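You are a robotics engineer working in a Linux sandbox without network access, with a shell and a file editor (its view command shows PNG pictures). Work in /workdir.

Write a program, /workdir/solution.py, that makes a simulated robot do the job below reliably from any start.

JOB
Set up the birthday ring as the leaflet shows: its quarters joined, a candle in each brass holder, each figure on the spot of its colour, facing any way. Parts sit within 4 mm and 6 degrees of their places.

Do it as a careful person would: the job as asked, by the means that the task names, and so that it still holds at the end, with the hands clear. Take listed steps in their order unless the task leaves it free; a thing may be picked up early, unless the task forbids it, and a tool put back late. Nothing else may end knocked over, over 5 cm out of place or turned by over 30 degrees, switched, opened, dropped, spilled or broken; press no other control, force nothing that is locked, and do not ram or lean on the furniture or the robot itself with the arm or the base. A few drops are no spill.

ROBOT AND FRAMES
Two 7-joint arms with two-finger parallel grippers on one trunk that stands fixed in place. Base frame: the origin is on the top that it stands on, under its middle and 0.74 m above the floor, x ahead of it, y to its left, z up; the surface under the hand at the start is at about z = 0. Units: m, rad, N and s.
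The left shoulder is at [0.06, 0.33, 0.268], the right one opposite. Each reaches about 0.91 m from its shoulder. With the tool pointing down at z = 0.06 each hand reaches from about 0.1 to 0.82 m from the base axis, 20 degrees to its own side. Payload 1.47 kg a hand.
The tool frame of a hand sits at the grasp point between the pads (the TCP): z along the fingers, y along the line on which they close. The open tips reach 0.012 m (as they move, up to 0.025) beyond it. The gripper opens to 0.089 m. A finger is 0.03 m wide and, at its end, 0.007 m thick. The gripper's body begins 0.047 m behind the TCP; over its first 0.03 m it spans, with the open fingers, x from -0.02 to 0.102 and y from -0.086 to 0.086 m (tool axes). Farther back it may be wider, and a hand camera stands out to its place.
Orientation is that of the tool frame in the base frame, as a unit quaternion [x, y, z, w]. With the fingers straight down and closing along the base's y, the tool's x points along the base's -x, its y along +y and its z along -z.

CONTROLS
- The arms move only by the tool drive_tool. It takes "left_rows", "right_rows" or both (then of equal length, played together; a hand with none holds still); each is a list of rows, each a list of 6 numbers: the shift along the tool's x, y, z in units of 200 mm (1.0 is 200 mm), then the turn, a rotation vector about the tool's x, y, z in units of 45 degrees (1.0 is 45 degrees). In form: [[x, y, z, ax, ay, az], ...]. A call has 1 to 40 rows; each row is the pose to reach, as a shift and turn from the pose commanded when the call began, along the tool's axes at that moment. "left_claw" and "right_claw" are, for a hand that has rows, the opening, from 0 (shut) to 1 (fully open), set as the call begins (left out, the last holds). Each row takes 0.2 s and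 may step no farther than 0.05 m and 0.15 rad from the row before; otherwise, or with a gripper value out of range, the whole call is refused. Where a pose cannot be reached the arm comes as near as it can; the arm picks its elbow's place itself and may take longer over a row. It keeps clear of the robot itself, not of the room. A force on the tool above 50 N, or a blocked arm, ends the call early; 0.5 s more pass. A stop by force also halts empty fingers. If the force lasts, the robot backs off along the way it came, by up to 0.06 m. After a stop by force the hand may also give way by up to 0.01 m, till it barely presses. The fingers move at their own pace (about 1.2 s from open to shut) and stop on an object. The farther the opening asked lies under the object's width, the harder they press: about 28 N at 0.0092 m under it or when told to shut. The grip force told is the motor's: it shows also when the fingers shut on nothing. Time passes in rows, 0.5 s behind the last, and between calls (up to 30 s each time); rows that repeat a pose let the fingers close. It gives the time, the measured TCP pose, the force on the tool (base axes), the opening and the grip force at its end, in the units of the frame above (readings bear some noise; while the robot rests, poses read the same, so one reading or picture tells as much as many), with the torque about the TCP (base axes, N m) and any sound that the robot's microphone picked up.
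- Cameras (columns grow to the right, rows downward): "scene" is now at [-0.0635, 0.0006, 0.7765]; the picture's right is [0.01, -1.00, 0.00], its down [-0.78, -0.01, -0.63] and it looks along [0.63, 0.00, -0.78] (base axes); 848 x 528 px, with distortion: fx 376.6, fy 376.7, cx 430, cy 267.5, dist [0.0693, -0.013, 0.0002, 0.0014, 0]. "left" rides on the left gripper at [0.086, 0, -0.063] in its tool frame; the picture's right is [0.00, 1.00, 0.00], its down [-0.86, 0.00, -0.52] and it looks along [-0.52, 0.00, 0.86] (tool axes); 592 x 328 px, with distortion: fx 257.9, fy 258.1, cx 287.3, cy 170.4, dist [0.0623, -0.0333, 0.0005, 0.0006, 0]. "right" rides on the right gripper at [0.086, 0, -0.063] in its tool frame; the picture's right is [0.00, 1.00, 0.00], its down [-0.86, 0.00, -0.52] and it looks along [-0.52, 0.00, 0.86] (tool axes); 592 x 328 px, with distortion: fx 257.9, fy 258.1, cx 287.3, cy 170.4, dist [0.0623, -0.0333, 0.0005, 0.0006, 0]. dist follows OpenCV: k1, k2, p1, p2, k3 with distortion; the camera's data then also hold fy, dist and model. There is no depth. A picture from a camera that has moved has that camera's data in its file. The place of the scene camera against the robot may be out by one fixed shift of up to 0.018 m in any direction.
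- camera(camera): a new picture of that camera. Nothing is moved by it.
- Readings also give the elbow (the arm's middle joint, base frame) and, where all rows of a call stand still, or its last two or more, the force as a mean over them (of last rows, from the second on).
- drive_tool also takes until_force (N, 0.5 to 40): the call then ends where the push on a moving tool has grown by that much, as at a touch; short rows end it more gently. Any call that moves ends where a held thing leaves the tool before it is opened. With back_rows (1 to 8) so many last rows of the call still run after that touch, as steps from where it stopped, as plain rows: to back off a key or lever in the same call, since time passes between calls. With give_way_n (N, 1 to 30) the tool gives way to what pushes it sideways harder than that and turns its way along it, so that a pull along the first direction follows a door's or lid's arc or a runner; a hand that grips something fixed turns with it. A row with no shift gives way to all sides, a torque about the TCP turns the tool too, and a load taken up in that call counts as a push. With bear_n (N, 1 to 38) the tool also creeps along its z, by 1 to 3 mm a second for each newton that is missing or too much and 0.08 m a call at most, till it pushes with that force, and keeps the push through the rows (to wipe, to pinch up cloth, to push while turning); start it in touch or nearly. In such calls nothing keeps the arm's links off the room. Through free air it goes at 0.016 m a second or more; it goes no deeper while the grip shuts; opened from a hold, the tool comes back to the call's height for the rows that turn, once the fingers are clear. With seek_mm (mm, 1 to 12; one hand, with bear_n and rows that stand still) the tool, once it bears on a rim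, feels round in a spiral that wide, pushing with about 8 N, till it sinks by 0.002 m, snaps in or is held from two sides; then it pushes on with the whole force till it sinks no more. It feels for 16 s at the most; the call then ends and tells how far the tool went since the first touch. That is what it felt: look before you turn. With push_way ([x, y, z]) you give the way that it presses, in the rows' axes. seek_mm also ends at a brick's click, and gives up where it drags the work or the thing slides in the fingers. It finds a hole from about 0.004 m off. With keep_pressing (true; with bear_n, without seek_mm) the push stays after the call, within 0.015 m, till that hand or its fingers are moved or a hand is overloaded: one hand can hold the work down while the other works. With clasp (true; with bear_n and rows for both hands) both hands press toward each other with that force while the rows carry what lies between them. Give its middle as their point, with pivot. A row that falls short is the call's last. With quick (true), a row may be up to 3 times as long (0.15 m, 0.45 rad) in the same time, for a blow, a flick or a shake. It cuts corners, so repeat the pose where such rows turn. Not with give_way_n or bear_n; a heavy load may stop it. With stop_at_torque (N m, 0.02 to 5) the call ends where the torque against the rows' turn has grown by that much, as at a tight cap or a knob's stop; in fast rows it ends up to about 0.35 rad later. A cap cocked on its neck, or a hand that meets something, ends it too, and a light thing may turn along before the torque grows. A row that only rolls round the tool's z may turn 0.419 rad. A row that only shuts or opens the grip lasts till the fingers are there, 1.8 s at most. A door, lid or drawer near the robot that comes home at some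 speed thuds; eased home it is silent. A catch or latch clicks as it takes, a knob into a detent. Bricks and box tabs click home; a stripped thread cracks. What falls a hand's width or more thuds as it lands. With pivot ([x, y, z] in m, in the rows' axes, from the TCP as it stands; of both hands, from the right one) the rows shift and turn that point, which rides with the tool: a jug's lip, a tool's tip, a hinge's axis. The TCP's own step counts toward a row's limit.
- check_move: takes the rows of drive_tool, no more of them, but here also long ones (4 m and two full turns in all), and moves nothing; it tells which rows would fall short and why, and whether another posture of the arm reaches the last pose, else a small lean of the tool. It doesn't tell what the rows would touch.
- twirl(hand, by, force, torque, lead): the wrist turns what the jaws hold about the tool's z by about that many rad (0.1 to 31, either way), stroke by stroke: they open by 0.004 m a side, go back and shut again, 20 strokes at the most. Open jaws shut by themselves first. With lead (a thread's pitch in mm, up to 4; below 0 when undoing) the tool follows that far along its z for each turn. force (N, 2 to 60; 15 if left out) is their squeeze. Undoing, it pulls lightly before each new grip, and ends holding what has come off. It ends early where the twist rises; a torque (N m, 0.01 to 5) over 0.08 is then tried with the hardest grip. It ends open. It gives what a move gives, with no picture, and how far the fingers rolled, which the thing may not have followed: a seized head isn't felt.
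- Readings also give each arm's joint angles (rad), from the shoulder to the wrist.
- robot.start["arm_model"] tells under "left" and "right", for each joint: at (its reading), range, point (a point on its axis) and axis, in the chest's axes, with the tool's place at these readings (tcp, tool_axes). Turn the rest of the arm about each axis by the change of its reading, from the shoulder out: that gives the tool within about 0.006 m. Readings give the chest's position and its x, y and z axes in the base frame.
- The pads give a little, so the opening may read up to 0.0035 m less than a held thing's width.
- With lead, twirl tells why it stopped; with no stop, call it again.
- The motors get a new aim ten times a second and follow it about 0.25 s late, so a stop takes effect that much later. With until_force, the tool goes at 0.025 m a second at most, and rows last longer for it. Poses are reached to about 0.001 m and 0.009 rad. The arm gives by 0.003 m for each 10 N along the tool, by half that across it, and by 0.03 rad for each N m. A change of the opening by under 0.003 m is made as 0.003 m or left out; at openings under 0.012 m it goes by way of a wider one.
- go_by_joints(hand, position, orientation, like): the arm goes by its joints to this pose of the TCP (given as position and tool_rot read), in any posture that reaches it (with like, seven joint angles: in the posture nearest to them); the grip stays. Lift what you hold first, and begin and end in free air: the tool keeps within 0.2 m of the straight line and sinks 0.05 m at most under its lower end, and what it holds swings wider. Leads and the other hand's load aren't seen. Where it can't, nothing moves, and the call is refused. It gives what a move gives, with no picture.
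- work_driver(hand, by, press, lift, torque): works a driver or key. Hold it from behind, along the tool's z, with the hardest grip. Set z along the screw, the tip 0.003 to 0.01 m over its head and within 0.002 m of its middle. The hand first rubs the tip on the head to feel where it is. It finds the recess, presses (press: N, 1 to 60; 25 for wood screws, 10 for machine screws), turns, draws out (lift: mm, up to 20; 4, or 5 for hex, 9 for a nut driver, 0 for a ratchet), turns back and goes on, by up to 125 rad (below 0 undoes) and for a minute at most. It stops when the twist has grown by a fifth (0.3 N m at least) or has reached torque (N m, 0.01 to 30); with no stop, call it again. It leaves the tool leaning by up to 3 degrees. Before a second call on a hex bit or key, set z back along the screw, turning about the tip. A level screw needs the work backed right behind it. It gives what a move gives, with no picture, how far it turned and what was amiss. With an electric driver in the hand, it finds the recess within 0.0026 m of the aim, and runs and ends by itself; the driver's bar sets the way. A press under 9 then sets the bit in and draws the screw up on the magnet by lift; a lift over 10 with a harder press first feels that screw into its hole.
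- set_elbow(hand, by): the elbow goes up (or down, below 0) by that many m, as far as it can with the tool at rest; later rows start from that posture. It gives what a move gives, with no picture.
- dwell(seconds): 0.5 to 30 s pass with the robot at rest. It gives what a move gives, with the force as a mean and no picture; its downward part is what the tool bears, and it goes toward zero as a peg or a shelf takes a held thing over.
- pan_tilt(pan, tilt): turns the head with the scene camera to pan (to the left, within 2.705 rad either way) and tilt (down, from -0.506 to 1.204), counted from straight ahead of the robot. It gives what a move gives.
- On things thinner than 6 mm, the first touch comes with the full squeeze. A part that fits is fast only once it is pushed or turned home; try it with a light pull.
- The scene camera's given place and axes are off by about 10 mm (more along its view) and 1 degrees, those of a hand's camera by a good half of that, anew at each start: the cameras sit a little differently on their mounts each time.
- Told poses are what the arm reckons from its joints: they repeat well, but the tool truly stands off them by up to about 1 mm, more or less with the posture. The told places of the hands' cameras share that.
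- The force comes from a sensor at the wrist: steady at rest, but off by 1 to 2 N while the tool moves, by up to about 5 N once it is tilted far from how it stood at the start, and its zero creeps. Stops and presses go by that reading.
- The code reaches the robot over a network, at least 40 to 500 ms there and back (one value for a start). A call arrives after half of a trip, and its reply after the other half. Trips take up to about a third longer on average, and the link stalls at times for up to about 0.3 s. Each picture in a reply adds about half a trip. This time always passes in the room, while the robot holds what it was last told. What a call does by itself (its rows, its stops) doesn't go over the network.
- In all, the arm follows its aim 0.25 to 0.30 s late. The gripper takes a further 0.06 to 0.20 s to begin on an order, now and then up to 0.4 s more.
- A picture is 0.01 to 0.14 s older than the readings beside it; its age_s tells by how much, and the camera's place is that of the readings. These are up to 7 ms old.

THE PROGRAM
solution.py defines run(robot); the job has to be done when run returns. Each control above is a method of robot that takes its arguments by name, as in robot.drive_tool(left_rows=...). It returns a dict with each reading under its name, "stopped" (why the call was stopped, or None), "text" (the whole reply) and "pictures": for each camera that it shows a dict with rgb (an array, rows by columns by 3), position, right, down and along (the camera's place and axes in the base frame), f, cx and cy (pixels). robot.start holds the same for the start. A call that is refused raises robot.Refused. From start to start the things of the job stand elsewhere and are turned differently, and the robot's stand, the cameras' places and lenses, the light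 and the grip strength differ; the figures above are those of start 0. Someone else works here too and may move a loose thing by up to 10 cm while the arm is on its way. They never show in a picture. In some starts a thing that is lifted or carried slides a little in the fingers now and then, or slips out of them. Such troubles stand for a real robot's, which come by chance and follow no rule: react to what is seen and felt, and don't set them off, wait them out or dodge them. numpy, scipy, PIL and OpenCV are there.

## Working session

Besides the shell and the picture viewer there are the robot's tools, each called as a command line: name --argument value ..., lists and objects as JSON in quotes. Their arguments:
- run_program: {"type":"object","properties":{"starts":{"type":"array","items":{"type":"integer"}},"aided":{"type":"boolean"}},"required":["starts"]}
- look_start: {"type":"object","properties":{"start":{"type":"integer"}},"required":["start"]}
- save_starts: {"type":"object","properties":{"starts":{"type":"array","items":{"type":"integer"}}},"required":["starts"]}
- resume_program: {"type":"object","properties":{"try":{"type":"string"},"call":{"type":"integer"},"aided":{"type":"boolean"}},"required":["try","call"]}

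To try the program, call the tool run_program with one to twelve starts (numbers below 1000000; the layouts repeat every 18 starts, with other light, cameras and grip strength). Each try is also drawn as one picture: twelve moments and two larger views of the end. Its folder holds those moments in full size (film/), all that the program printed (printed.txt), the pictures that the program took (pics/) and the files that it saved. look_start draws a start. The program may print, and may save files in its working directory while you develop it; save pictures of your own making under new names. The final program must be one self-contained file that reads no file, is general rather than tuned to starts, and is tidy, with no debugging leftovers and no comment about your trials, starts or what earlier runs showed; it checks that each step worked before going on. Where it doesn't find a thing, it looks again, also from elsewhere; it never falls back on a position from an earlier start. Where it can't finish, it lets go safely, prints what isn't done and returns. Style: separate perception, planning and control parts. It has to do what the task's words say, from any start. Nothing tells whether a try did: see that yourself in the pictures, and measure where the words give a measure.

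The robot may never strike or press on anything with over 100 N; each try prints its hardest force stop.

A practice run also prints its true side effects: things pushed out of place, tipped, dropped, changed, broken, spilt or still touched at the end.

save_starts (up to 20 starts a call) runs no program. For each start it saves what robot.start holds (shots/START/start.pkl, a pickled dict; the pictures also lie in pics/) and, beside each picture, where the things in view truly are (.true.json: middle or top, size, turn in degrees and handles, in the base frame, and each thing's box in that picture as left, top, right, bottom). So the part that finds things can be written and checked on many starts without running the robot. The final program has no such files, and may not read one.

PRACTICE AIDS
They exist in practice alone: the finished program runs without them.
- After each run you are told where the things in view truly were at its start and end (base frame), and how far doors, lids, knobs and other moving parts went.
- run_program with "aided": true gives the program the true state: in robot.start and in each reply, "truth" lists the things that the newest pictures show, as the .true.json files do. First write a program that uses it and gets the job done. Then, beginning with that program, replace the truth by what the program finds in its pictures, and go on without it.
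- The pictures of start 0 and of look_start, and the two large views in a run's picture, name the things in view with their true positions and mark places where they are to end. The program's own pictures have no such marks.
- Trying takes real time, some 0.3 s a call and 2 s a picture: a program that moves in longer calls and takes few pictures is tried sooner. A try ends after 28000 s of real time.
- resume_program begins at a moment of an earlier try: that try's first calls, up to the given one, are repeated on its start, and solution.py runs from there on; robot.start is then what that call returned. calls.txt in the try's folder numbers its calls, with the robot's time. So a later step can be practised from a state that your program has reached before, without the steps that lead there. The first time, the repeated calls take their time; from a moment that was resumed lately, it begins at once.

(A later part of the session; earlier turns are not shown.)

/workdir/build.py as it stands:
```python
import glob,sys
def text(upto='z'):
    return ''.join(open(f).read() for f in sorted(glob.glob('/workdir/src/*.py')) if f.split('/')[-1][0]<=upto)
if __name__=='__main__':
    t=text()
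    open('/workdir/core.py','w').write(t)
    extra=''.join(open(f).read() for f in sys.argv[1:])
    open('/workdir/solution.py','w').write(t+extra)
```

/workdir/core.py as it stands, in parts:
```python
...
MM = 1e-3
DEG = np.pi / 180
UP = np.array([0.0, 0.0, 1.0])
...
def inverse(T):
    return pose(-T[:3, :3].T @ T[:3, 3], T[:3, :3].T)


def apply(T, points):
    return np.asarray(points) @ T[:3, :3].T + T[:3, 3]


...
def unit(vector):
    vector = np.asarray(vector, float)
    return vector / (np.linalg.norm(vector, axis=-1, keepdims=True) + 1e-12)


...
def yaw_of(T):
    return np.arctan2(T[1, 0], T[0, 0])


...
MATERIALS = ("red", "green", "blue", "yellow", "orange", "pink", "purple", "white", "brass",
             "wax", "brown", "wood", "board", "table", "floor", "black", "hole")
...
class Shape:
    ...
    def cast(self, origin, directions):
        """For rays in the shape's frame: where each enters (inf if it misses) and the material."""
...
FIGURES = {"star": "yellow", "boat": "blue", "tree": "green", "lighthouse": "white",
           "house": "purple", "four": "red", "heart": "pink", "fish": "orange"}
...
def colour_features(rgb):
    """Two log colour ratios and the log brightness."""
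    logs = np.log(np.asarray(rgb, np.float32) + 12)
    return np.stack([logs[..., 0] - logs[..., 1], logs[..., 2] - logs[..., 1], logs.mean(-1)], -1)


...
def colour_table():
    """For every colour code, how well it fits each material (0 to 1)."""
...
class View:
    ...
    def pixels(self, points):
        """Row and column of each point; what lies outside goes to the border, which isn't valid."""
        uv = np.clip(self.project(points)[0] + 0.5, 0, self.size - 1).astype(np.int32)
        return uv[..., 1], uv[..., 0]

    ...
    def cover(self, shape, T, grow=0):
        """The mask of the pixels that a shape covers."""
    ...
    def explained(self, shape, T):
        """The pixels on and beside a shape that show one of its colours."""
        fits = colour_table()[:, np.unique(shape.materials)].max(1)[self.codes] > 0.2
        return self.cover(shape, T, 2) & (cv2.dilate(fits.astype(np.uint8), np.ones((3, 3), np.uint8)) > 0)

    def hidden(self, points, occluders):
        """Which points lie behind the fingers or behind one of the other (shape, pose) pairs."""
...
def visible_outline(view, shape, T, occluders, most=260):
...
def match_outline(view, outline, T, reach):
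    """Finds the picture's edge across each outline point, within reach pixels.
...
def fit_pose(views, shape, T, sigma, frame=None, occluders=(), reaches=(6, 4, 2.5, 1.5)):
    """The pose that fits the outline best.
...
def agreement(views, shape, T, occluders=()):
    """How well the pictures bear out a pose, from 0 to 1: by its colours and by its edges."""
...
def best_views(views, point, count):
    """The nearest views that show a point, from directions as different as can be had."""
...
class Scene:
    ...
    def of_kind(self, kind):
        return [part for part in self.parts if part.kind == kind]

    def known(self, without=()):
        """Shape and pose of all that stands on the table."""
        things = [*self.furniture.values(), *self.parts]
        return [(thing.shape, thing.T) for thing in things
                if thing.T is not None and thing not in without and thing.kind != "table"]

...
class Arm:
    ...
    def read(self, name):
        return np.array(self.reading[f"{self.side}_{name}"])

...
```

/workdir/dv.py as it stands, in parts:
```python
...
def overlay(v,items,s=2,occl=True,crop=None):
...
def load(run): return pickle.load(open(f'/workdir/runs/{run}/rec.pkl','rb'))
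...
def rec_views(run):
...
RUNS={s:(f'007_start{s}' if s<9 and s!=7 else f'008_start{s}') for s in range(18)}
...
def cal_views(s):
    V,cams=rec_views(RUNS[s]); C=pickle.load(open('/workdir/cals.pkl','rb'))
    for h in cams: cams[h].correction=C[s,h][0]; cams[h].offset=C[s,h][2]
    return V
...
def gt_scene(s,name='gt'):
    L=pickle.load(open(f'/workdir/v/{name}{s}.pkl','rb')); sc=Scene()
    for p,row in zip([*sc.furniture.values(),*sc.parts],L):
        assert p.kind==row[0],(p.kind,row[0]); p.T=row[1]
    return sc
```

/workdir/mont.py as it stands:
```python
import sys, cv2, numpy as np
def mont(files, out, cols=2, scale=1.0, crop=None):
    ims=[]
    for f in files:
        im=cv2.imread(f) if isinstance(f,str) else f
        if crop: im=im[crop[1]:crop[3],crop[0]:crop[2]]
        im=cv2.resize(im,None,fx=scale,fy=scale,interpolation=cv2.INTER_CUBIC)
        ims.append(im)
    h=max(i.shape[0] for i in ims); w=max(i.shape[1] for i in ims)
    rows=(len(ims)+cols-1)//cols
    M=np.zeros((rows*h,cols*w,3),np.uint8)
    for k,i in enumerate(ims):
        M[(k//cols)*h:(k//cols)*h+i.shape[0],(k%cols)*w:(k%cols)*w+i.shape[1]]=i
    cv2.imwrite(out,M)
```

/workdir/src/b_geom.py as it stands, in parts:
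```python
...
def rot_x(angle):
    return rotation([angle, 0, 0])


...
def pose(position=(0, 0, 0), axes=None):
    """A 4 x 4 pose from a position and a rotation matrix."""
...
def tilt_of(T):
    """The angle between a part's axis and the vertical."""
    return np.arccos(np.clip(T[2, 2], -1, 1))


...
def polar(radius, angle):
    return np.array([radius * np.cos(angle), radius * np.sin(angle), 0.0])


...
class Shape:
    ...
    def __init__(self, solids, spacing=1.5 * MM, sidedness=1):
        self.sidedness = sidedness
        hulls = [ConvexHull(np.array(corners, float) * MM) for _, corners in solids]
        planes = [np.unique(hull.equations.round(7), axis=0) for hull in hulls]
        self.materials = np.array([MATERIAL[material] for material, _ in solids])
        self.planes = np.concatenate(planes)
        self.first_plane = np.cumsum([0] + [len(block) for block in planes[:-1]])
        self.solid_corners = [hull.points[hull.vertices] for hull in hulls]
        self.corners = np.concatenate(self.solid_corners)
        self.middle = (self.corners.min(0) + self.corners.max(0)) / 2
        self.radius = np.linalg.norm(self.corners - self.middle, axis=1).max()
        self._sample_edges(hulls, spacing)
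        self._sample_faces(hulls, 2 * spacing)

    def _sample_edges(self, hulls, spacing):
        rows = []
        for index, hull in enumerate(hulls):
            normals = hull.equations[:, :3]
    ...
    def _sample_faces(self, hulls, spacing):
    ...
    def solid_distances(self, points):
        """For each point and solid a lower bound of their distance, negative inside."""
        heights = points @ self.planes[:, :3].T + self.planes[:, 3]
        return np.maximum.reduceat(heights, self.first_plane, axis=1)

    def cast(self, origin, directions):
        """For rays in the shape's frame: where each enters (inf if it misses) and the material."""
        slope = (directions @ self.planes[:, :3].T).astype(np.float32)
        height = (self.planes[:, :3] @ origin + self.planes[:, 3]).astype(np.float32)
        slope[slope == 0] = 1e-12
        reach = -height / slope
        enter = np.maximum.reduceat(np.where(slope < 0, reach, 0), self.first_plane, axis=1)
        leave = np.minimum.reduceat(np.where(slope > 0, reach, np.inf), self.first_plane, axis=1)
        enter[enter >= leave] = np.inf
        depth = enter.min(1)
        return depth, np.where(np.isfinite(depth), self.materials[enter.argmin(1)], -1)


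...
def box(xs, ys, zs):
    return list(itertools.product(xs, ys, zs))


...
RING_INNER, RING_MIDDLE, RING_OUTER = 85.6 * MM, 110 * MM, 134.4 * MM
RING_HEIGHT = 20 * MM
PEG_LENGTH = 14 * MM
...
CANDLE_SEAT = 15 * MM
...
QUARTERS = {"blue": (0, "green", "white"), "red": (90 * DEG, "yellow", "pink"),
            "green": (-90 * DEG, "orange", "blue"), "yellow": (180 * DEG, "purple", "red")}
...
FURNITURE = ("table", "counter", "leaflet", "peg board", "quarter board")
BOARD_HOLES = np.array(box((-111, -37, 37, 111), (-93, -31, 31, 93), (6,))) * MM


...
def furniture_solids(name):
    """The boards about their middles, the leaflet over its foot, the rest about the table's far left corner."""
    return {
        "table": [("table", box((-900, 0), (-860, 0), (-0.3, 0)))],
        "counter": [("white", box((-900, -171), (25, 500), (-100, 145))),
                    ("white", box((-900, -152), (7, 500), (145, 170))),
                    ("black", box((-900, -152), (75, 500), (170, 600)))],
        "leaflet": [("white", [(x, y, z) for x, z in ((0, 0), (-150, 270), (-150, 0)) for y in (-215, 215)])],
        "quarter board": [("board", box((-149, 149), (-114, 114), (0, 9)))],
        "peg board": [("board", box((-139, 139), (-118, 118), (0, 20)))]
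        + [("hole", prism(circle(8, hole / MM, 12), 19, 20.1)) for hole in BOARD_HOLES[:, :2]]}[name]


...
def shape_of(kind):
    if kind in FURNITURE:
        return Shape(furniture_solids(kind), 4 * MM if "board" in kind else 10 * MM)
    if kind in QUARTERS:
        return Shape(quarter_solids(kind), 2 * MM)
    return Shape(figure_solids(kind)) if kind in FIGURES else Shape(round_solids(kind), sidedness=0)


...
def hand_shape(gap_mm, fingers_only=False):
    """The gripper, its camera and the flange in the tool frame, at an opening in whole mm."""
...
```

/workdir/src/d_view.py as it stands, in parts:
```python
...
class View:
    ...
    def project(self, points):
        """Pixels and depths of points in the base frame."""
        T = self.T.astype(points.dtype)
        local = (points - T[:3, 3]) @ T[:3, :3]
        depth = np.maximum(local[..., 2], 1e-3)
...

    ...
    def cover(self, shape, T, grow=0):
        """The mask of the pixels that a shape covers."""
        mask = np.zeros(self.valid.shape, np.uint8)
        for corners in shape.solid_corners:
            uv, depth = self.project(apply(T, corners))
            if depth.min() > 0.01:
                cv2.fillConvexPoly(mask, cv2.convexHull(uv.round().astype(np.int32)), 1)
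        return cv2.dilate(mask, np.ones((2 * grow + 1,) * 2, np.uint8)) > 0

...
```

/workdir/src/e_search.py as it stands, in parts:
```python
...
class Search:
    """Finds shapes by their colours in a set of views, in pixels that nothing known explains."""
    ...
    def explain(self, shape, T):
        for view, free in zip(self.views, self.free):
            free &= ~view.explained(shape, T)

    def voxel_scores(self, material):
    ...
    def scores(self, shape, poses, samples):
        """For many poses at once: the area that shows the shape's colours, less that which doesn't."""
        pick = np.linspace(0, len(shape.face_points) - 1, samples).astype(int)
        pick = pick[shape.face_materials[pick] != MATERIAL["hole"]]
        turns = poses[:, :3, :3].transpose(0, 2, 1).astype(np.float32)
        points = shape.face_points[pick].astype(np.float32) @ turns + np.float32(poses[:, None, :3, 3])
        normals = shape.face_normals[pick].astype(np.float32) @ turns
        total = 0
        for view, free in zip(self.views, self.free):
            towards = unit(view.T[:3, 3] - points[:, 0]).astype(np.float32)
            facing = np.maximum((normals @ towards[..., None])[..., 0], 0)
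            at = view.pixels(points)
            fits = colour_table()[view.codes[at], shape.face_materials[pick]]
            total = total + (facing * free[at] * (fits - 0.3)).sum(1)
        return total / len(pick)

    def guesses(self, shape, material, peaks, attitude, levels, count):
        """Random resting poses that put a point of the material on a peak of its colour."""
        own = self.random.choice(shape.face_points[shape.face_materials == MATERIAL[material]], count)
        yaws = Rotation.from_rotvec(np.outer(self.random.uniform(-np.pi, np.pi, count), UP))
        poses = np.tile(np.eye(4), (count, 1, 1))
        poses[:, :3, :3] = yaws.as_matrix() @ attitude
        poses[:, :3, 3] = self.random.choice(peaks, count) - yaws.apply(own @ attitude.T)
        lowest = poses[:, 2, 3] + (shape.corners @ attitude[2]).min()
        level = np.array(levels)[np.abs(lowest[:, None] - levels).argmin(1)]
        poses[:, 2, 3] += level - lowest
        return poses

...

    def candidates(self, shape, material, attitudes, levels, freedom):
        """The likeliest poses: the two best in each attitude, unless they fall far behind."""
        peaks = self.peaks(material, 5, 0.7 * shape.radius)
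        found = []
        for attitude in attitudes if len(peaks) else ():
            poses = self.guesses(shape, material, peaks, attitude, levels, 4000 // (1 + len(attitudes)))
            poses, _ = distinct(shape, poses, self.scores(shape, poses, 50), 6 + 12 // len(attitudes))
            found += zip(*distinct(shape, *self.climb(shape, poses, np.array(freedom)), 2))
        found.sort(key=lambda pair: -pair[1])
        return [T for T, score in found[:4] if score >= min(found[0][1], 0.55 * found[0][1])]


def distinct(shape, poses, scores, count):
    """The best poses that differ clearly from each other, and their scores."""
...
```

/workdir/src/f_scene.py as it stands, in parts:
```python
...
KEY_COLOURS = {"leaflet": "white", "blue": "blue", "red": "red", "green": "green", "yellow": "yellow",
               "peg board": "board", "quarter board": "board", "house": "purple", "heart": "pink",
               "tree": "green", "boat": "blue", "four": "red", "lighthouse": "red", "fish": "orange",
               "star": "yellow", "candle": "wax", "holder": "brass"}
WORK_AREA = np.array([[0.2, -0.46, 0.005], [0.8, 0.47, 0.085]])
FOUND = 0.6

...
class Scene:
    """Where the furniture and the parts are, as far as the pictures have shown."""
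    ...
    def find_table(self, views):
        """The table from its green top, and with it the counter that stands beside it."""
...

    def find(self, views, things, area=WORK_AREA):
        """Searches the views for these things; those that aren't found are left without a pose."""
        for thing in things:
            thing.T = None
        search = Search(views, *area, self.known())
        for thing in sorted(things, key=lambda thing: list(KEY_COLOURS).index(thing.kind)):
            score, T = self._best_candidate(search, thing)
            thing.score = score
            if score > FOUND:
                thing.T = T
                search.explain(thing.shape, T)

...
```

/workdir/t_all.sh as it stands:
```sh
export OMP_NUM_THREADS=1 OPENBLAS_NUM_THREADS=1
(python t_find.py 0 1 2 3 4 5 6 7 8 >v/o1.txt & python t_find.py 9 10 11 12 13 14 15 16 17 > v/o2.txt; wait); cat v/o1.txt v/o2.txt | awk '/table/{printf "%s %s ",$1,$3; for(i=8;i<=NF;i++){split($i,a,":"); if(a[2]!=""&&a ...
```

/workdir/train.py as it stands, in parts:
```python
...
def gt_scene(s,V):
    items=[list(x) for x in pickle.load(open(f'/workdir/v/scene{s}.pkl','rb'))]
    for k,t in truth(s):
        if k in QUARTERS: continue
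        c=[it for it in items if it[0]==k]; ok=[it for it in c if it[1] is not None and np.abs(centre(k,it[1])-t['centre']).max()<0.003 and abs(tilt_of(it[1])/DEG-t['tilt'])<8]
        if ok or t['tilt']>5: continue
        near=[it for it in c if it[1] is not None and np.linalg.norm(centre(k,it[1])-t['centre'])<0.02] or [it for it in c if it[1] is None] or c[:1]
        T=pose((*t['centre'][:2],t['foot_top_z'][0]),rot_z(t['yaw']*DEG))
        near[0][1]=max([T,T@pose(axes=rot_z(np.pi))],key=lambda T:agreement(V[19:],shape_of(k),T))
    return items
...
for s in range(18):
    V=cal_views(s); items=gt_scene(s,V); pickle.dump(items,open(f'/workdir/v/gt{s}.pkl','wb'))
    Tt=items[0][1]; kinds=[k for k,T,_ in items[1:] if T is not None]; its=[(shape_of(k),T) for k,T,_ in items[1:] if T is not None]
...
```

View /workdir/v/a.png

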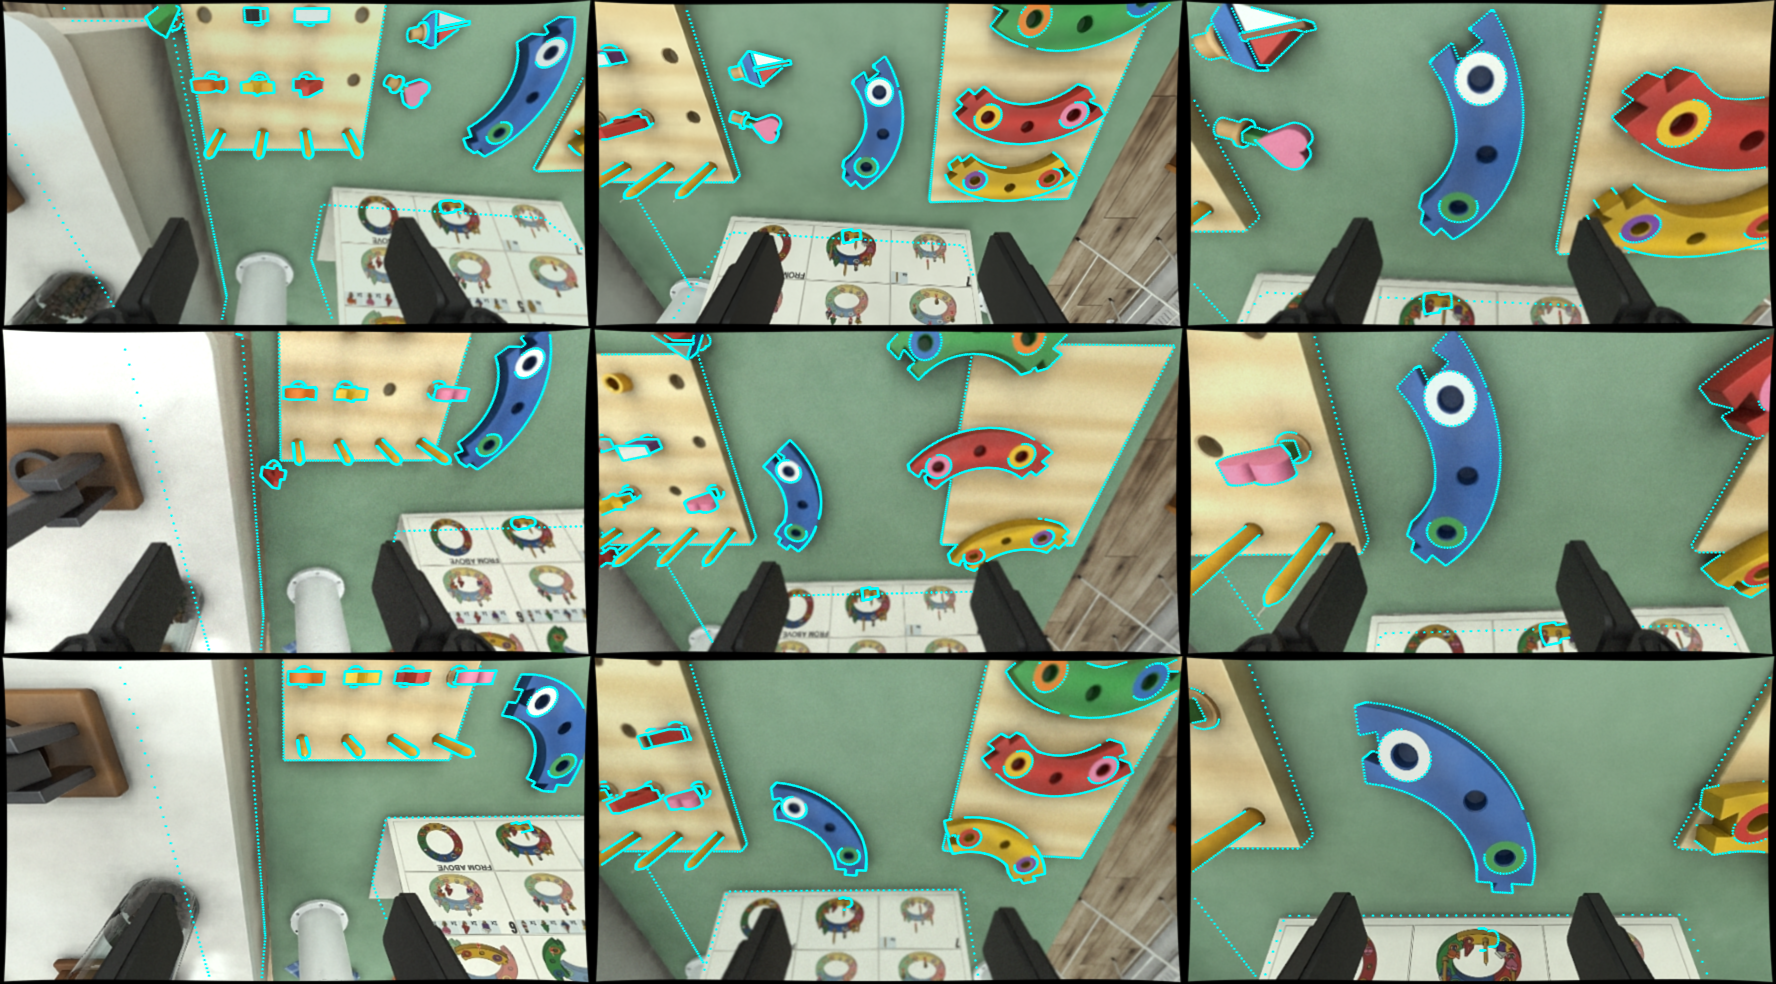

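```bash
cd /workdir; python - <<'E'
from dv import *
ims=[]
for s,k in ((0,'lighthouse'),(9,'lighthouse'),(17,'lighthouse'),(13,'lighthouse'),(12,'four'),(15,'four')):
    V=cal_views(s); sc=gt_scene(s); p=sc.of_kind(k)[0]
    vs=best_views(V,p.middle,6); oth=sc.known([p])
    T=fit_pose(vs,p.shape,p.T,(.004,.004,.004,.1,.1,.2),None,oth)
    print(s,k,agreement(vs,p.shape,T,oth),[round(agreement([v],p.shape,T,oth),2) for v in vs])
    for v in vs:
        ims.append(overlay(v,[(p.shape,T)],s=3,crop=(p.middle,130)))
mont(ims,'v/a.png',6)
E
```

```text
0 lighthouse 0.7679311695787101 [np.float64(0.73), np.float64(0.75), np.float64(0.79), np.float64(0.77), np.float64(0.77), np.float64(0.7)]
9 lighthouse 0.7071148598547198 [np.float64(0.83), np.float64(0.71), np.float64(0.66), np.float64(0.66), np.float64(0.69), np.float64(0.68)]
17 lighthouse 0.7521397457306485 [np.float64(0.83), np.float64(0.75), np.float64(0.62), np.float64(0.82), np.float64(0.64), np.float64(0.71)]
13 lighthouse 0.7691277867385881 [np.float64(0.79), np.float64(0.8), np.float64(0.75), np.float64(0.75), np.float64(0.7)]
12 four 0.8695975898494005 [np.float64(0.86), np.float64(0.85), np.float64(0.83), np.float64(0.86), np.float64(0.79), np.float64(0.9)]
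15 four 0.8926803353543027 [np.float64(0.92), np.float64(0.89), np.float64(0.84), np.float64(0.86), np.float64(0.88), np.float64(0.88)]
```

View /workdir/v/a.png

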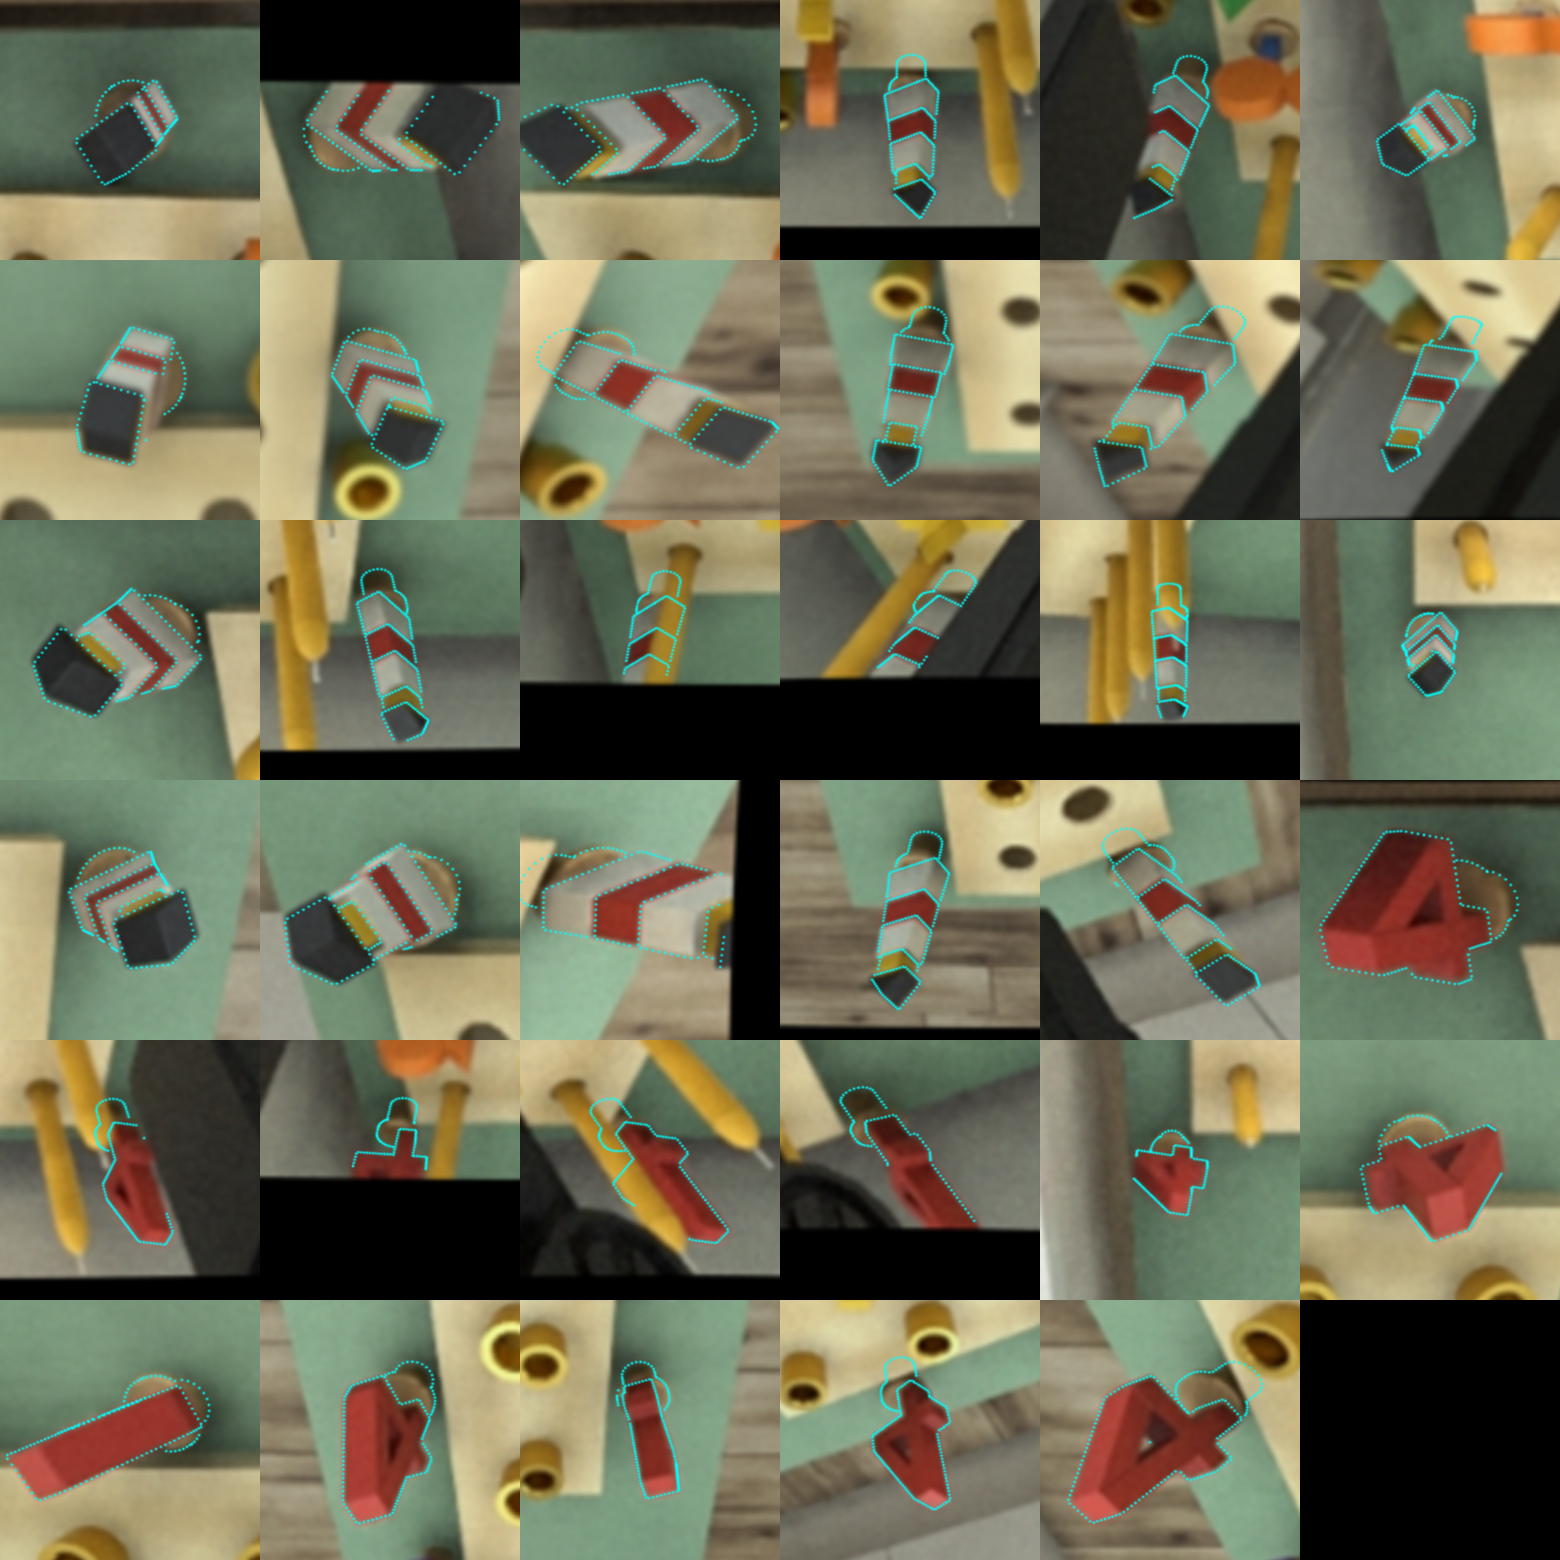

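```bash
cd /workdir; cat > t_model.py <<'E'
from dv import *
from collections import defaultdict
D=defaultdict(list); S=defaultdict(list)
for s in range(0,18):
    V=cal_views(s); sc=gt_scene(s)
    for p in sc.parts:
        vs=[v for v in best_views(V,p.middle,5) if np.linalg.norm(v.T[:3,3]-p.middle)<0.26]; oth=sc.known([p])
        if len(vs)<2: continue
        T=fit_pose(vs,p.shape,p.T,(.004,.004,.004,.1,.1,.2),None,oth,(2.5,1.5))
        if agreement(vs,p.shape,T,oth)<0.6: continue
        for v in vs:
            o=visible_outline(v,p.shape,T,oth)
            if not len(o.points): continue
            P,g,m,w=match_outline(v,o,T,3); mm=m/np.linalg.norm(g,axis=1)*1000
            for q,ma,e,ww in zip(o.points,o.materials,mm,w):
                if ww>0.5:
                    n=MATERIALS[ma]; key=('collar' if np.hypot(q[0],q[1])>0.009 else 'peg') if n=='wood' else (p.kind,n)
                    if p.kind=='holder': key=('holder','cup' if q[2]>0.0139 and np.hypot(q[0],q[1])>0.009 else 'peg')
                    D[key].append(e)
            if p.kind in FIGURES:
                sh=p.shape; org=apply(inverse(T),v.T[:3,3]); f=(unit(org-sh.face_points)*sh.face_normals).sum(1)>0.4
                lp=sh.face_points[f]; ma=sh.face_materials[f]; pts=apply(T,lp); ok=(sh.cast(org,lp-org)[0]>.998)&~v.hidden(pts,oth)&v.valid[v.pixels(pts)]
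                for m_ in np.unique(ma[ok]):
                    k=ok&(ma==m_); S[p.kind if MATERIALS[m_]!='wood' else 'any',MATERIALS[m_]].append(np.c_[colour_features(v.rgb[v.pixels(pts[k])]),colour_table()[v.codes[v.pixels(pts[k])],m_]])
for k,e in D.items(): print(k,len(e),np.round(np.percentile(e,[25,50,75]),2))
for k,x in S.items():
    x=np.concatenate(x); bad=x[:,3]<0.4; print(k,len(x),round(x[:,3].mean(),2),np.median(x[bad,:3],0).round(2) if bad.any() else '')
pickle.dump(dict(S),open('v/S.pkl','wb'))
E
python t_model.py
```

```text
('blue', 'blue') 21520 [-0.07  0.09  0.25]
('blue', 'green') 2612 [-0.13 -0.04  0.05]
('blue', 'white') 2716 [-0.01  0.09  0.2 ]
collar 2418 [-0.18  0.19  0.62]
('tree', 'green') 2672 [-0.27 -0.09  0.04]
('tree', 'brown') 97 [-0.51 -0.4  -0.18]
('lighthouse', 'white') 795 [-0.23 -0.08  0.06]
('lighthouse', 'red') 399 [-0.25 -0.15 -0.  ]
('lighthouse', 'black') 588 [-0.34 -0.05  0.44]
peg 507 [-0.71 -0.22  0.06]
('lighthouse', 'yellow') 91 [-0.42 -0.13 -0.  ]
('heart', 'pink') 3224 [-0.43 -0.19 -0.01]
('heart', 'green') 499 [-0.38 -0.2  -0.03]
('fish', 'orange') 3284 [-0.41 -0.22 -0.06]
('fish', 'blue') 241 [-0.17 -0.04  0.09]
('candle', 'wax') 9595 [-0.28 -0.13  0.07]
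('boat', 'blue') 950 [-0.32 -0.08  0.14]
('boat', 'brown') 711 [-0.62 -0.28 -0.01]
('boat', 'red') 1240 [-0.68 -0.28  0.01]
('boat', 'white') 607 [-0.54 -0.21  0.06]
('house', 'purple') 658 [-0.3  -0.16  0.01]
('house', 'white') 756 [-0.36 -0.15  0.06]
('holder', 'cup') 1402 [-0.35 -0.07  0.05]
('star', 'blue') 251 [-0.14 -0.07  0.01]
('star', 'yellow') 2186 [-0.29 -0.12  0.01]
('holder', 'peg') 240 [-0.66 -0.31 -0.1 ]
('four', 'red') 503 [-0.53 -0.18 -0.02]
('tree', 'green') 1850 0.97 [-0.12 -0.35  5.  ]
('any', 'wood') 2903 0.7 [ 0.1  -0.28  4.64]
('lighthouse', 'black') 368 0.91 [ 0.03 -0.18  4.73]
('lighthouse', 'red') 133 0.89 [ 0.29 -0.14  4.86]
('lighthouse', 'white') 362 0.71 [ 0.08 -0.17  4.9 ]
('heart', 'green') 342 0.72 [ 0.05 -0.34  4.42]
('heart', 'pink') 2759 0.96 [ 0.15 -0.13  5.13]
('fish', 'orange') 2129 0.99 [ 0.22 -0.3   4.95]
('boat', 'red') 941 0.87 [ 0.31 -0.15  4.56]
('boat', 'blue') 571 0.9 [0.04 0.23 4.58]
('boat', 'white') 401 0.87 [-0.13 -0.11  4.56]
('boat', 'brown') 376 0.74 [ 0.11 -0.23  4.89]
('lighthouse', 'yellow') 38 0.42 [ 0.12 -0.48  4.66]
('house', 'purple') 650 0.98 [0.01 0.13 4.89]
('house', 'white') 487 0.98 [0.04 0.09 5.26]
('star', 'yellow') 1473 0.8 [ 0.13 -0.59  5.11]
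('star', 'blue') 7 0.0 [ 0.2  -0.51  4.5 ]
('four', 'red') 478 0.95 [ 0.28 -0.25  4.78]
('tree', 'brown') 9 0.58 [ 0.08 -0.43  4.31]
```

```bash
cd /workdir; python - <<'E'
import re
s=open('src/e_search.py').read()
s=s.replace('''            free &= ~view.explained(shape, T)
''','''            printed = shape is shape_of("leaflet")
            free &= ~(view.cover(shape, T, 2) if printed else view.explained(shape, T))
''')
s=s.replace('''        """For many poses at once: the area that shows the shape's colours, less that which doesn't."""''','''        """For many poses at once: the pixels that show the shape's colours, less those that don't."""''')
s=s.replace('''            towards = unit(view.T[:3, 3] - points[:, 0]).astype(np.float32)
            facing = np.maximum((normals @ towards[..., None])[..., 0], 0)
''','''            rays = np.float32(view.T[:3, 3]) - points
            facing = np.maximum(np.einsum("pnk,pnk->pn", normals, rays), 0)
            facing *= np.maximum(np.einsum("pnk,pnk->pn", rays, rays), 0.15 ** 2) ** -1.5
''')
s=s.replace('''    def candidates(self, shape, material, attitudes, levels, freedom):
        """The likeliest poses: the two best in each attitude, unless they fall far behind."""
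        peaks = self.peaks(material, 5, 0.7 * shape.radius)
''','''    def candidates(self, shape, material, attitudes, levels, freedom, effort):
        """The likeliest poses: the two best in each attitude, unless they fall far behind."""
        peaks = self.peaks(material, 5 * effort, min(0.7 * shape.radius, 0.04))
''')
s=s.replace('''            poses = self.guesses(shape, material, peaks, attitude, levels, 4000 // (1 + len(attitudes)))
            poses, _ = distinct(shape, poses, self.scores(shape, poses, 50), 6 + 12 // len(attitudes))
''','''            share = effort / (1 + len(attitudes))
            poses = self.guesses(shape, material, peaks, attitude, levels, int(4000 * share))
            poses, _ = distinct(shape, poses, self.scores(shape, poses, 50), int(4 + 24 * share))
''')
s=s.replace("found[:4] if","found[:3 + effort] if")
open('src/e_search.py','w').write(s)

s=open('src/f_scene.py').read()
a=s.index('    def find(self, views, things')
s=s[:a]+'''    def holes(self):
        """The floors of all holes that can take a peg or a candle."""
        things = [self.furniture["peg board"], *self.parts]
        return np.concatenate([apply(thing.T, HOLES[thing.kind]) for thing in things
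                               if thing.T is not None and thing.kind in HOLES] + [np.empty((0, 3))])

    def seated(self, T):
        """Whether a part with this pose stands in a hole."""
        return tilt_of(T) < 20 * DEG and (np.linalg.norm(self.holes() - T[:3, 3], axis=1) < 5 * MM).any()

    def rests(self, thing, T):
        """Whether a pose neither floats nor sinks into what lies beneath it."""
        if thing.kind in FURNITURE or self.seated(T):
            return True
        points = apply(T, thing.shape.probes)
        gaps = [shape.distance(apply(inverse(where), points)) for shape, where in self.known([thing])]
        return abs(min([points[:, 2].min(), *gaps])) < 3.5 * MM

    def find(self, views, things, area=WORK_AREA):
        """Searches the views for these things, the plain cases first; the rest is left without a pose."""
        for thing in things:
            thing.T = None
        search = Search(views, *area, self.known())
        for effort, enough in ((1, 0.72), (2, 0.62), (3, FOUND)):
            for thing in sorted(things, key=lambda thing: list(KEY_COLOURS).index(thing.kind)):
                if thing.T is None:
                    score, T = self._best_candidate(search, thing, effort)
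                    thing.score = score
                    if score > enough - 0.1 * (thing.kind in FURNITURE):
                        thing.T = T
                        search.explain(thing.shape, T)

    def _best_candidate(self, search, thing, effort):
        shape, flat = thing.shape, np.eye(3)
        if thing.kind in FURNITURE:
            attitudes, levels, freedom = [flat], [0], (3, 3, 0, 0, 0, 3)
            sigma, reaches = (0.02, 0.02, 1e-5, 1e-5, 1e-5, 0.1), (20, 12, 6, 3, 1.5)
        elif thing.kind in QUARTERS:
            attitudes = [flat, rot_x(np.pi)] if effort > 2 else [flat]
            levels, freedom = [0, 0.009], (1.5, 1.5, 0.3 * effort, 0.3 * effort, 0.3 * effort, 1.5)
            sigma, reaches = (0.01, 0.01, 0.005, 0.1, 0.1, 0.1), (12, 7, 4, 2.5, 1.5)
        else:
            tilts = {"holder": (83, 180), "candle": (90,)}.get(thing.kind, (95, -95))
            attitudes = [flat] + [rot_x(tilt * DEG) for tilt in tilts]
            wobble = 1.2 if effort > 2 else 0.12
            levels, freedom = [0, 0.006, 0.009, 0.02], (1, 1, 0.4 * effort, wobble, wobble, 1.5)
            sigma, reaches = (0.004, 0.004, 0.004, 0.1, 0.1, 0.2), (6, 4, 2.5, 1.5)
        best, others = (0, None), self.known()
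        for T in search.candidates(shape, KEY_COLOURS[thing.kind], attitudes, levels, freedom, effort):
            views = best_views(search.views, apply(T, shape.middle), 6)
            T = fit_pose(views, shape, T, sigma, None, others, reaches)
            score = agreement(views, shape, T, others) * (1 if self.rests(thing, T) else 0.75)
            if score > best[0]:
                best = score, T
        return best
'''
s=s.replace("FOUND = 0.6","FOUND = 0.55")
open('src/f_scene.py','w').write(s)

s=open('src/b_geom.py').read()
s=s.replace('''        self._sample_faces(hulls, 2 * spacing)
''','''        self._sample_faces(hulls, 2 * spacing)
        outline = np.concatenate([self.corners, self.edge_points])
        cells = np.floor(outline / min(2 * spacing, 5 * MM))
        self.probes = outline[np.unique(cells, axis=0, return_index=True)[1]]
''')
s=s.replace('''    def cast(self, origin, directions):''','''    def distance(self, points, far=0.03):
        """A lower bound of the distance to the nearest point, up to far."""
        points = points[(np.abs(points - self.middle) < self.half_size + far).all(1)]
        return min(far, self.solid_distances(points).min()) if len(points) else far

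    def cast(self, origin, directions):''')
s=s.replace('''        self.radius = np.linalg''','''        self.half_size = self.corners.max(0) - self.middle
        self.radius = np.linalg''')
s=s.replace('''BOARD_HOLES = np.array(box((-111, -37, 37, 111), (-93, -31, 31, 93), (6,))) * MM
''','''# The floors of the holes in each kind of thing that has any.
HOLES = {"peg board": np.array(box((-111, -37, 37, 111), (-93, -31, 31, 93), (6,))) * MM,
         "holder": np.array([CANDLE_SEAT * UP]),
         **dict.fromkeys(QUARTERS, np.array([polar(RING_MIDDLE, degrees * DEG) for degrees in (-30, 30, 0)])
                         + (RING_HEIGHT - PEG_LENGTH) * UP)}
''')
s=s.replace('for hole in BOARD_HOLES[:, :2]]','for hole in HOLES["peg board"][:, :2]]')
open('src/b_geom.py','w').write(s)
E
python build.py; python -c "
from dv import *
for k in ('blue','boat','holder','candle','peg board','counter'): print(k,len(shape_of(k).probes),len(shape_of(k).planes))
print(len(hand_shape(24).probes),len(hand_shape(24).planes))"; time bash t_all.sh
```

```text
blue 535 288
boat 384 74
holder 228 52
candle 422 74
peg board 776 230
counter 1218 18
1007 122
0 31s leafl:0.72 red:0.72 green:0.72 yello:0.65     []
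1 33s red:0.72 green:0.71 yello:0.65 light:0.69     []
2 24s leafl:0.73 red:0.71 green:0.71 yello:0.64     []
3 29s red:0.71 yello:0.65 light:0.69     []
4 31s b:0.70 red:0.71 green:0.70 yello:0.65 boat:0.73 light:0.63     []
5 28s leafl:0.71 red:0.72 green:0.71 yello:0.65     []
6 25s quart:0.70     []
7 27s red:0.72 green:0.71 yello:0.65 light:0.69     []
8 30s red:0.71 green:0.72 yello:0.65 light:0.70     []
9 31s leafl:0.12 quart:0.69 light:0.72     []
10 33s red:0.71 green:0.71 yello:0.65     []
11 25s leafl:0.64 red:0.71 green:0.70 yello:0.65     []
12 32s quart:0.72 light:0.71     []
13 32s red:0.71 green:0.70 yello:0.66     []
14 35s red:0.71 green:0.70     []
15 31s leafl:0.73 red:0.71 green:0.71 yello:0.65 light:0.73     []
16 26s red:0.72 green:0.70 yello:0.65 light:0.72     []
17 23s red:0.71 yello:0.65     []
real	4m30.961s
user	8m46.976s
sys	0m0.725s
```

```bash
cd /workdir; python - <<'E'
s=open('src/d_view.py').read()
s=s.replace('''        for corners in shape.solid_corners:
            uv, depth = self.project(apply(T, corners))
            if depth.min() > 0.01:
                cv2.fillConvexPoly(mask, cv2.convexHull(uv.round().astype(np.int32)), 1)
''','''        local, near = inverse(self.T) @ T, 0.02
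        for corners in shape.solid_corners:
            corners = apply(local, corners)
            front, back = corners[corners[:, 2] >= near, None], corners[corners[:, 2] < near]
            if len(front):
                cuts = front + (back - front) * (front[..., 2:] - near) / (front - back)[..., 2:]
                points = np.concatenate([front[:, 0], cuts.reshape(-1, 3)])
                uv = points[:, :2] / points[:, 2:] * self.focal + self.centre
                cv2.fillConvexPoly(mask, cv2.convexHull(uv.round().astype(np.int32)), 1)
''')
open('src/d_view.py','w').write(s)
s=open('src/f_scene.py').read()
s=s.replace("if thing.kind in FURNITURE or self.seated(T):","if thing.kind in (*FURNITURE, *QUARTERS) or self.seated(T):")
open('src/f_scene.py','w').write(s)
E
python build.py; time bash t_all.sh; python - <<'E'
from dv import *
for s in range(18):
    sc=gt_scene(s,'scene'); T=sc.furniture['leaflet'].T
    print(s,None if T is None else (T[:2,3].round(3),round(yaw_of(T)/DEG)),end='; ')
E
```

```text
0 20s leafl:0.72     []
1 20s light:0.69     []
2 18s leafl:0.73     []
3 21s light:0.69     []
4 22s b:0.70 boat:0.73 light:0.63     []
5 20s     []
6 20s leafl:0.70     []
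7 21s light:0.67     []
8 26s light:0.70     []
9 21s light:0.72     []
10 20s     []
11 18s leafl:0.64     []
12 21s light:0.71     []
13 21s     []
14 19s     []
15 21s leafl:0.68 light:0.73     []
16 21s light:0.72     []
17 27s     []
0 (array([ 0.336, -0.021]), 3); 1 (array([0.121, 0.012]), 175); 2 (array([0.318, 0.005]), -2); 3 (array([0.315, 0.036]), 11); 4 (array([0.297, 0.016]), -14); 5 (array([0.303, 0.056]), 2); 6 (array([0.157, 0.053]), -178); 7 (array([0.134, 0.032]), -174); 8 (array([ 0.134, -0.14 ]), 180); 9 (array([ 0.132, -0.034]), -174); 10 (array([ 0.282, -0.014]), -3); 11 (array([0.168, 0.051]), -172); 12 (array([ 0.111, -0.021]), -179); 13 (array([0.17 , 0.062]), -175); 14 (array([0.166, 0.027]), -179); 15 (array([0.158, 0.03 ]), 165); 16 (array([0.153, 0.024]), -179); 17 (array([0.326, 0.01 ]), -2); 
real	3m11.340s
user	6m19.317s
sys	0m0.648s
```

```bash
cd /workdir; python - <<'E'
s=open('src/f_scene.py').read()
s=s.replace('''            attitudes, levels, freedom = [flat], [0], (3, 3, 0, 0, 0, 3)
''','''            attitudes, levels, freedom = [flat], [0], (3, 3, 0, 0, 0, 3)
''')
open('src/f_scene.py','w').write(s)
s=open('src/e_search.py').read()
s=s.replace('''        yaws = Rotation.from_rotvec(np.outer(self.random.uniform(-np.pi, np.pi, count), UP))
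''','''        most = np.pi / 3 if shape is shape_of("leaflet") else np.pi
        yaws = Rotation.from_rotvec(np.outer(self.random.uniform(-most, most, count), UP))
''')
open('src/e_search.py','w').write(s)
E
python build.py; cat > t_leaf.py <<'E'
from dv import *
ims=[]
for s in range(18):
    V,_=rec_views(RUNS[s]); sc=Scene(); t=time.time(); L=sc.furniture['leaflet']
    sc.find(V[:2],[L,sc.parts[0]],np.array([[0.2,-0.25,0.005],[0.7,0.25,0.085]])); a=(L.T[:2,3].round(3),round(yaw_of(L.T)/DEG),round(L.score,2)) if L.T is not None else L.score; t=time.time()-t; b=sc.parts[0].score
    V=cal_views(s); sc=Scene(); W=[V[i] for i in (0,1,2,8,9,10,11,12,13,19,20,21,22,23,24,25)]; sc.find_table(W); L=sc.furniture['leaflet']; sc.find(W,[L])
    print(s,a,round(b,2),round(t,1),(L.T[:2,3].round(3),round(yaw_of(L.T)/DEG),round(L.score,2)) if L.T is not None else L.score)
    if L.T is not None:
        ims+= [overlay(V[i],[(L.shape,L.T)],s=1)[100:] for i in (1,)]
        rows=pickle.load(open(f'v/scene{s}.pkl','rb')); rows[2]=('leaflet',L.T,1); pickle.dump(rows,open(f'v/gt{s}.pkl','wb'))
mont(ims,'v/a.png',3)
E
python t_leaf.py
```

```text
0 0.11822614740063864 0.8 1.1 (array([ 0.336, -0.022]), 3, np.float64(0.72))
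1 0.12497266741685682 0.77 0.7 (array([0.271, 0.017]), -5, np.float64(0.71))
2 0.16762719307980536 0.84 0.6 (array([0.317, 0.005]), -2, np.float64(0.78))
3 0.14296097281008427 0.81 0.6 (array([0.315, 0.036]), 11, np.float64(0.74))
4 0.19014444783933315 0.81 0.6 (array([0.297, 0.016]), -14, np.float64(0.75))
5 0.16556847536182343 0.85 0.6 (array([0.303, 0.056]), 2, np.float64(0.81))
6 0.1524100447523606 0.92 0.6 (array([0.307, 0.053]), 2, np.float64(0.81))
7 0.19719906089491054 0.73 0.6 (array([0.283, 0.047]), 6, np.float64(0.75))
8 0.14552953706945337 0.68 0.9 (array([ 0.283, -0.005]), 0, np.float64(0.74))
9 0.13390111324051357 0.81 0.5 (array([ 0.289, -0.095]), 6, np.float64(0.52))
10 0.12210873142223409 0.94 0.5 (array([ 0.282, -0.014]), -3, np.float64(0.8))
11 0.15795672268266805 0.82 0.6 (array([0.318, 0.063]), 8, np.float64(0.72))
12 0.12168573125881756 0.65 0.8 (array([ 0.261, -0.017]), 1, np.float64(0.77))
13 0.15023182750431774 0.89 0.6 (array([0.318, 0.08 ]), 5, np.float64(0.72))
14 0.08789527619095534 0.7 0.8 (array([0.317, 0.014]), 1, np.float64(0.79))
15 0.1741709784616654 0.95 0.5 (array([ 0.303, -0.009]), -15, np.float64(0.81))
16 0.1392814418113035 0.82 0.5 (array([0.304, 0.014]), 1, np.float64(0.78))
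17 0.16011779425587774 0.86 0.6 (array([0.326, 0.021]), -1, np.float64(0.85))
```

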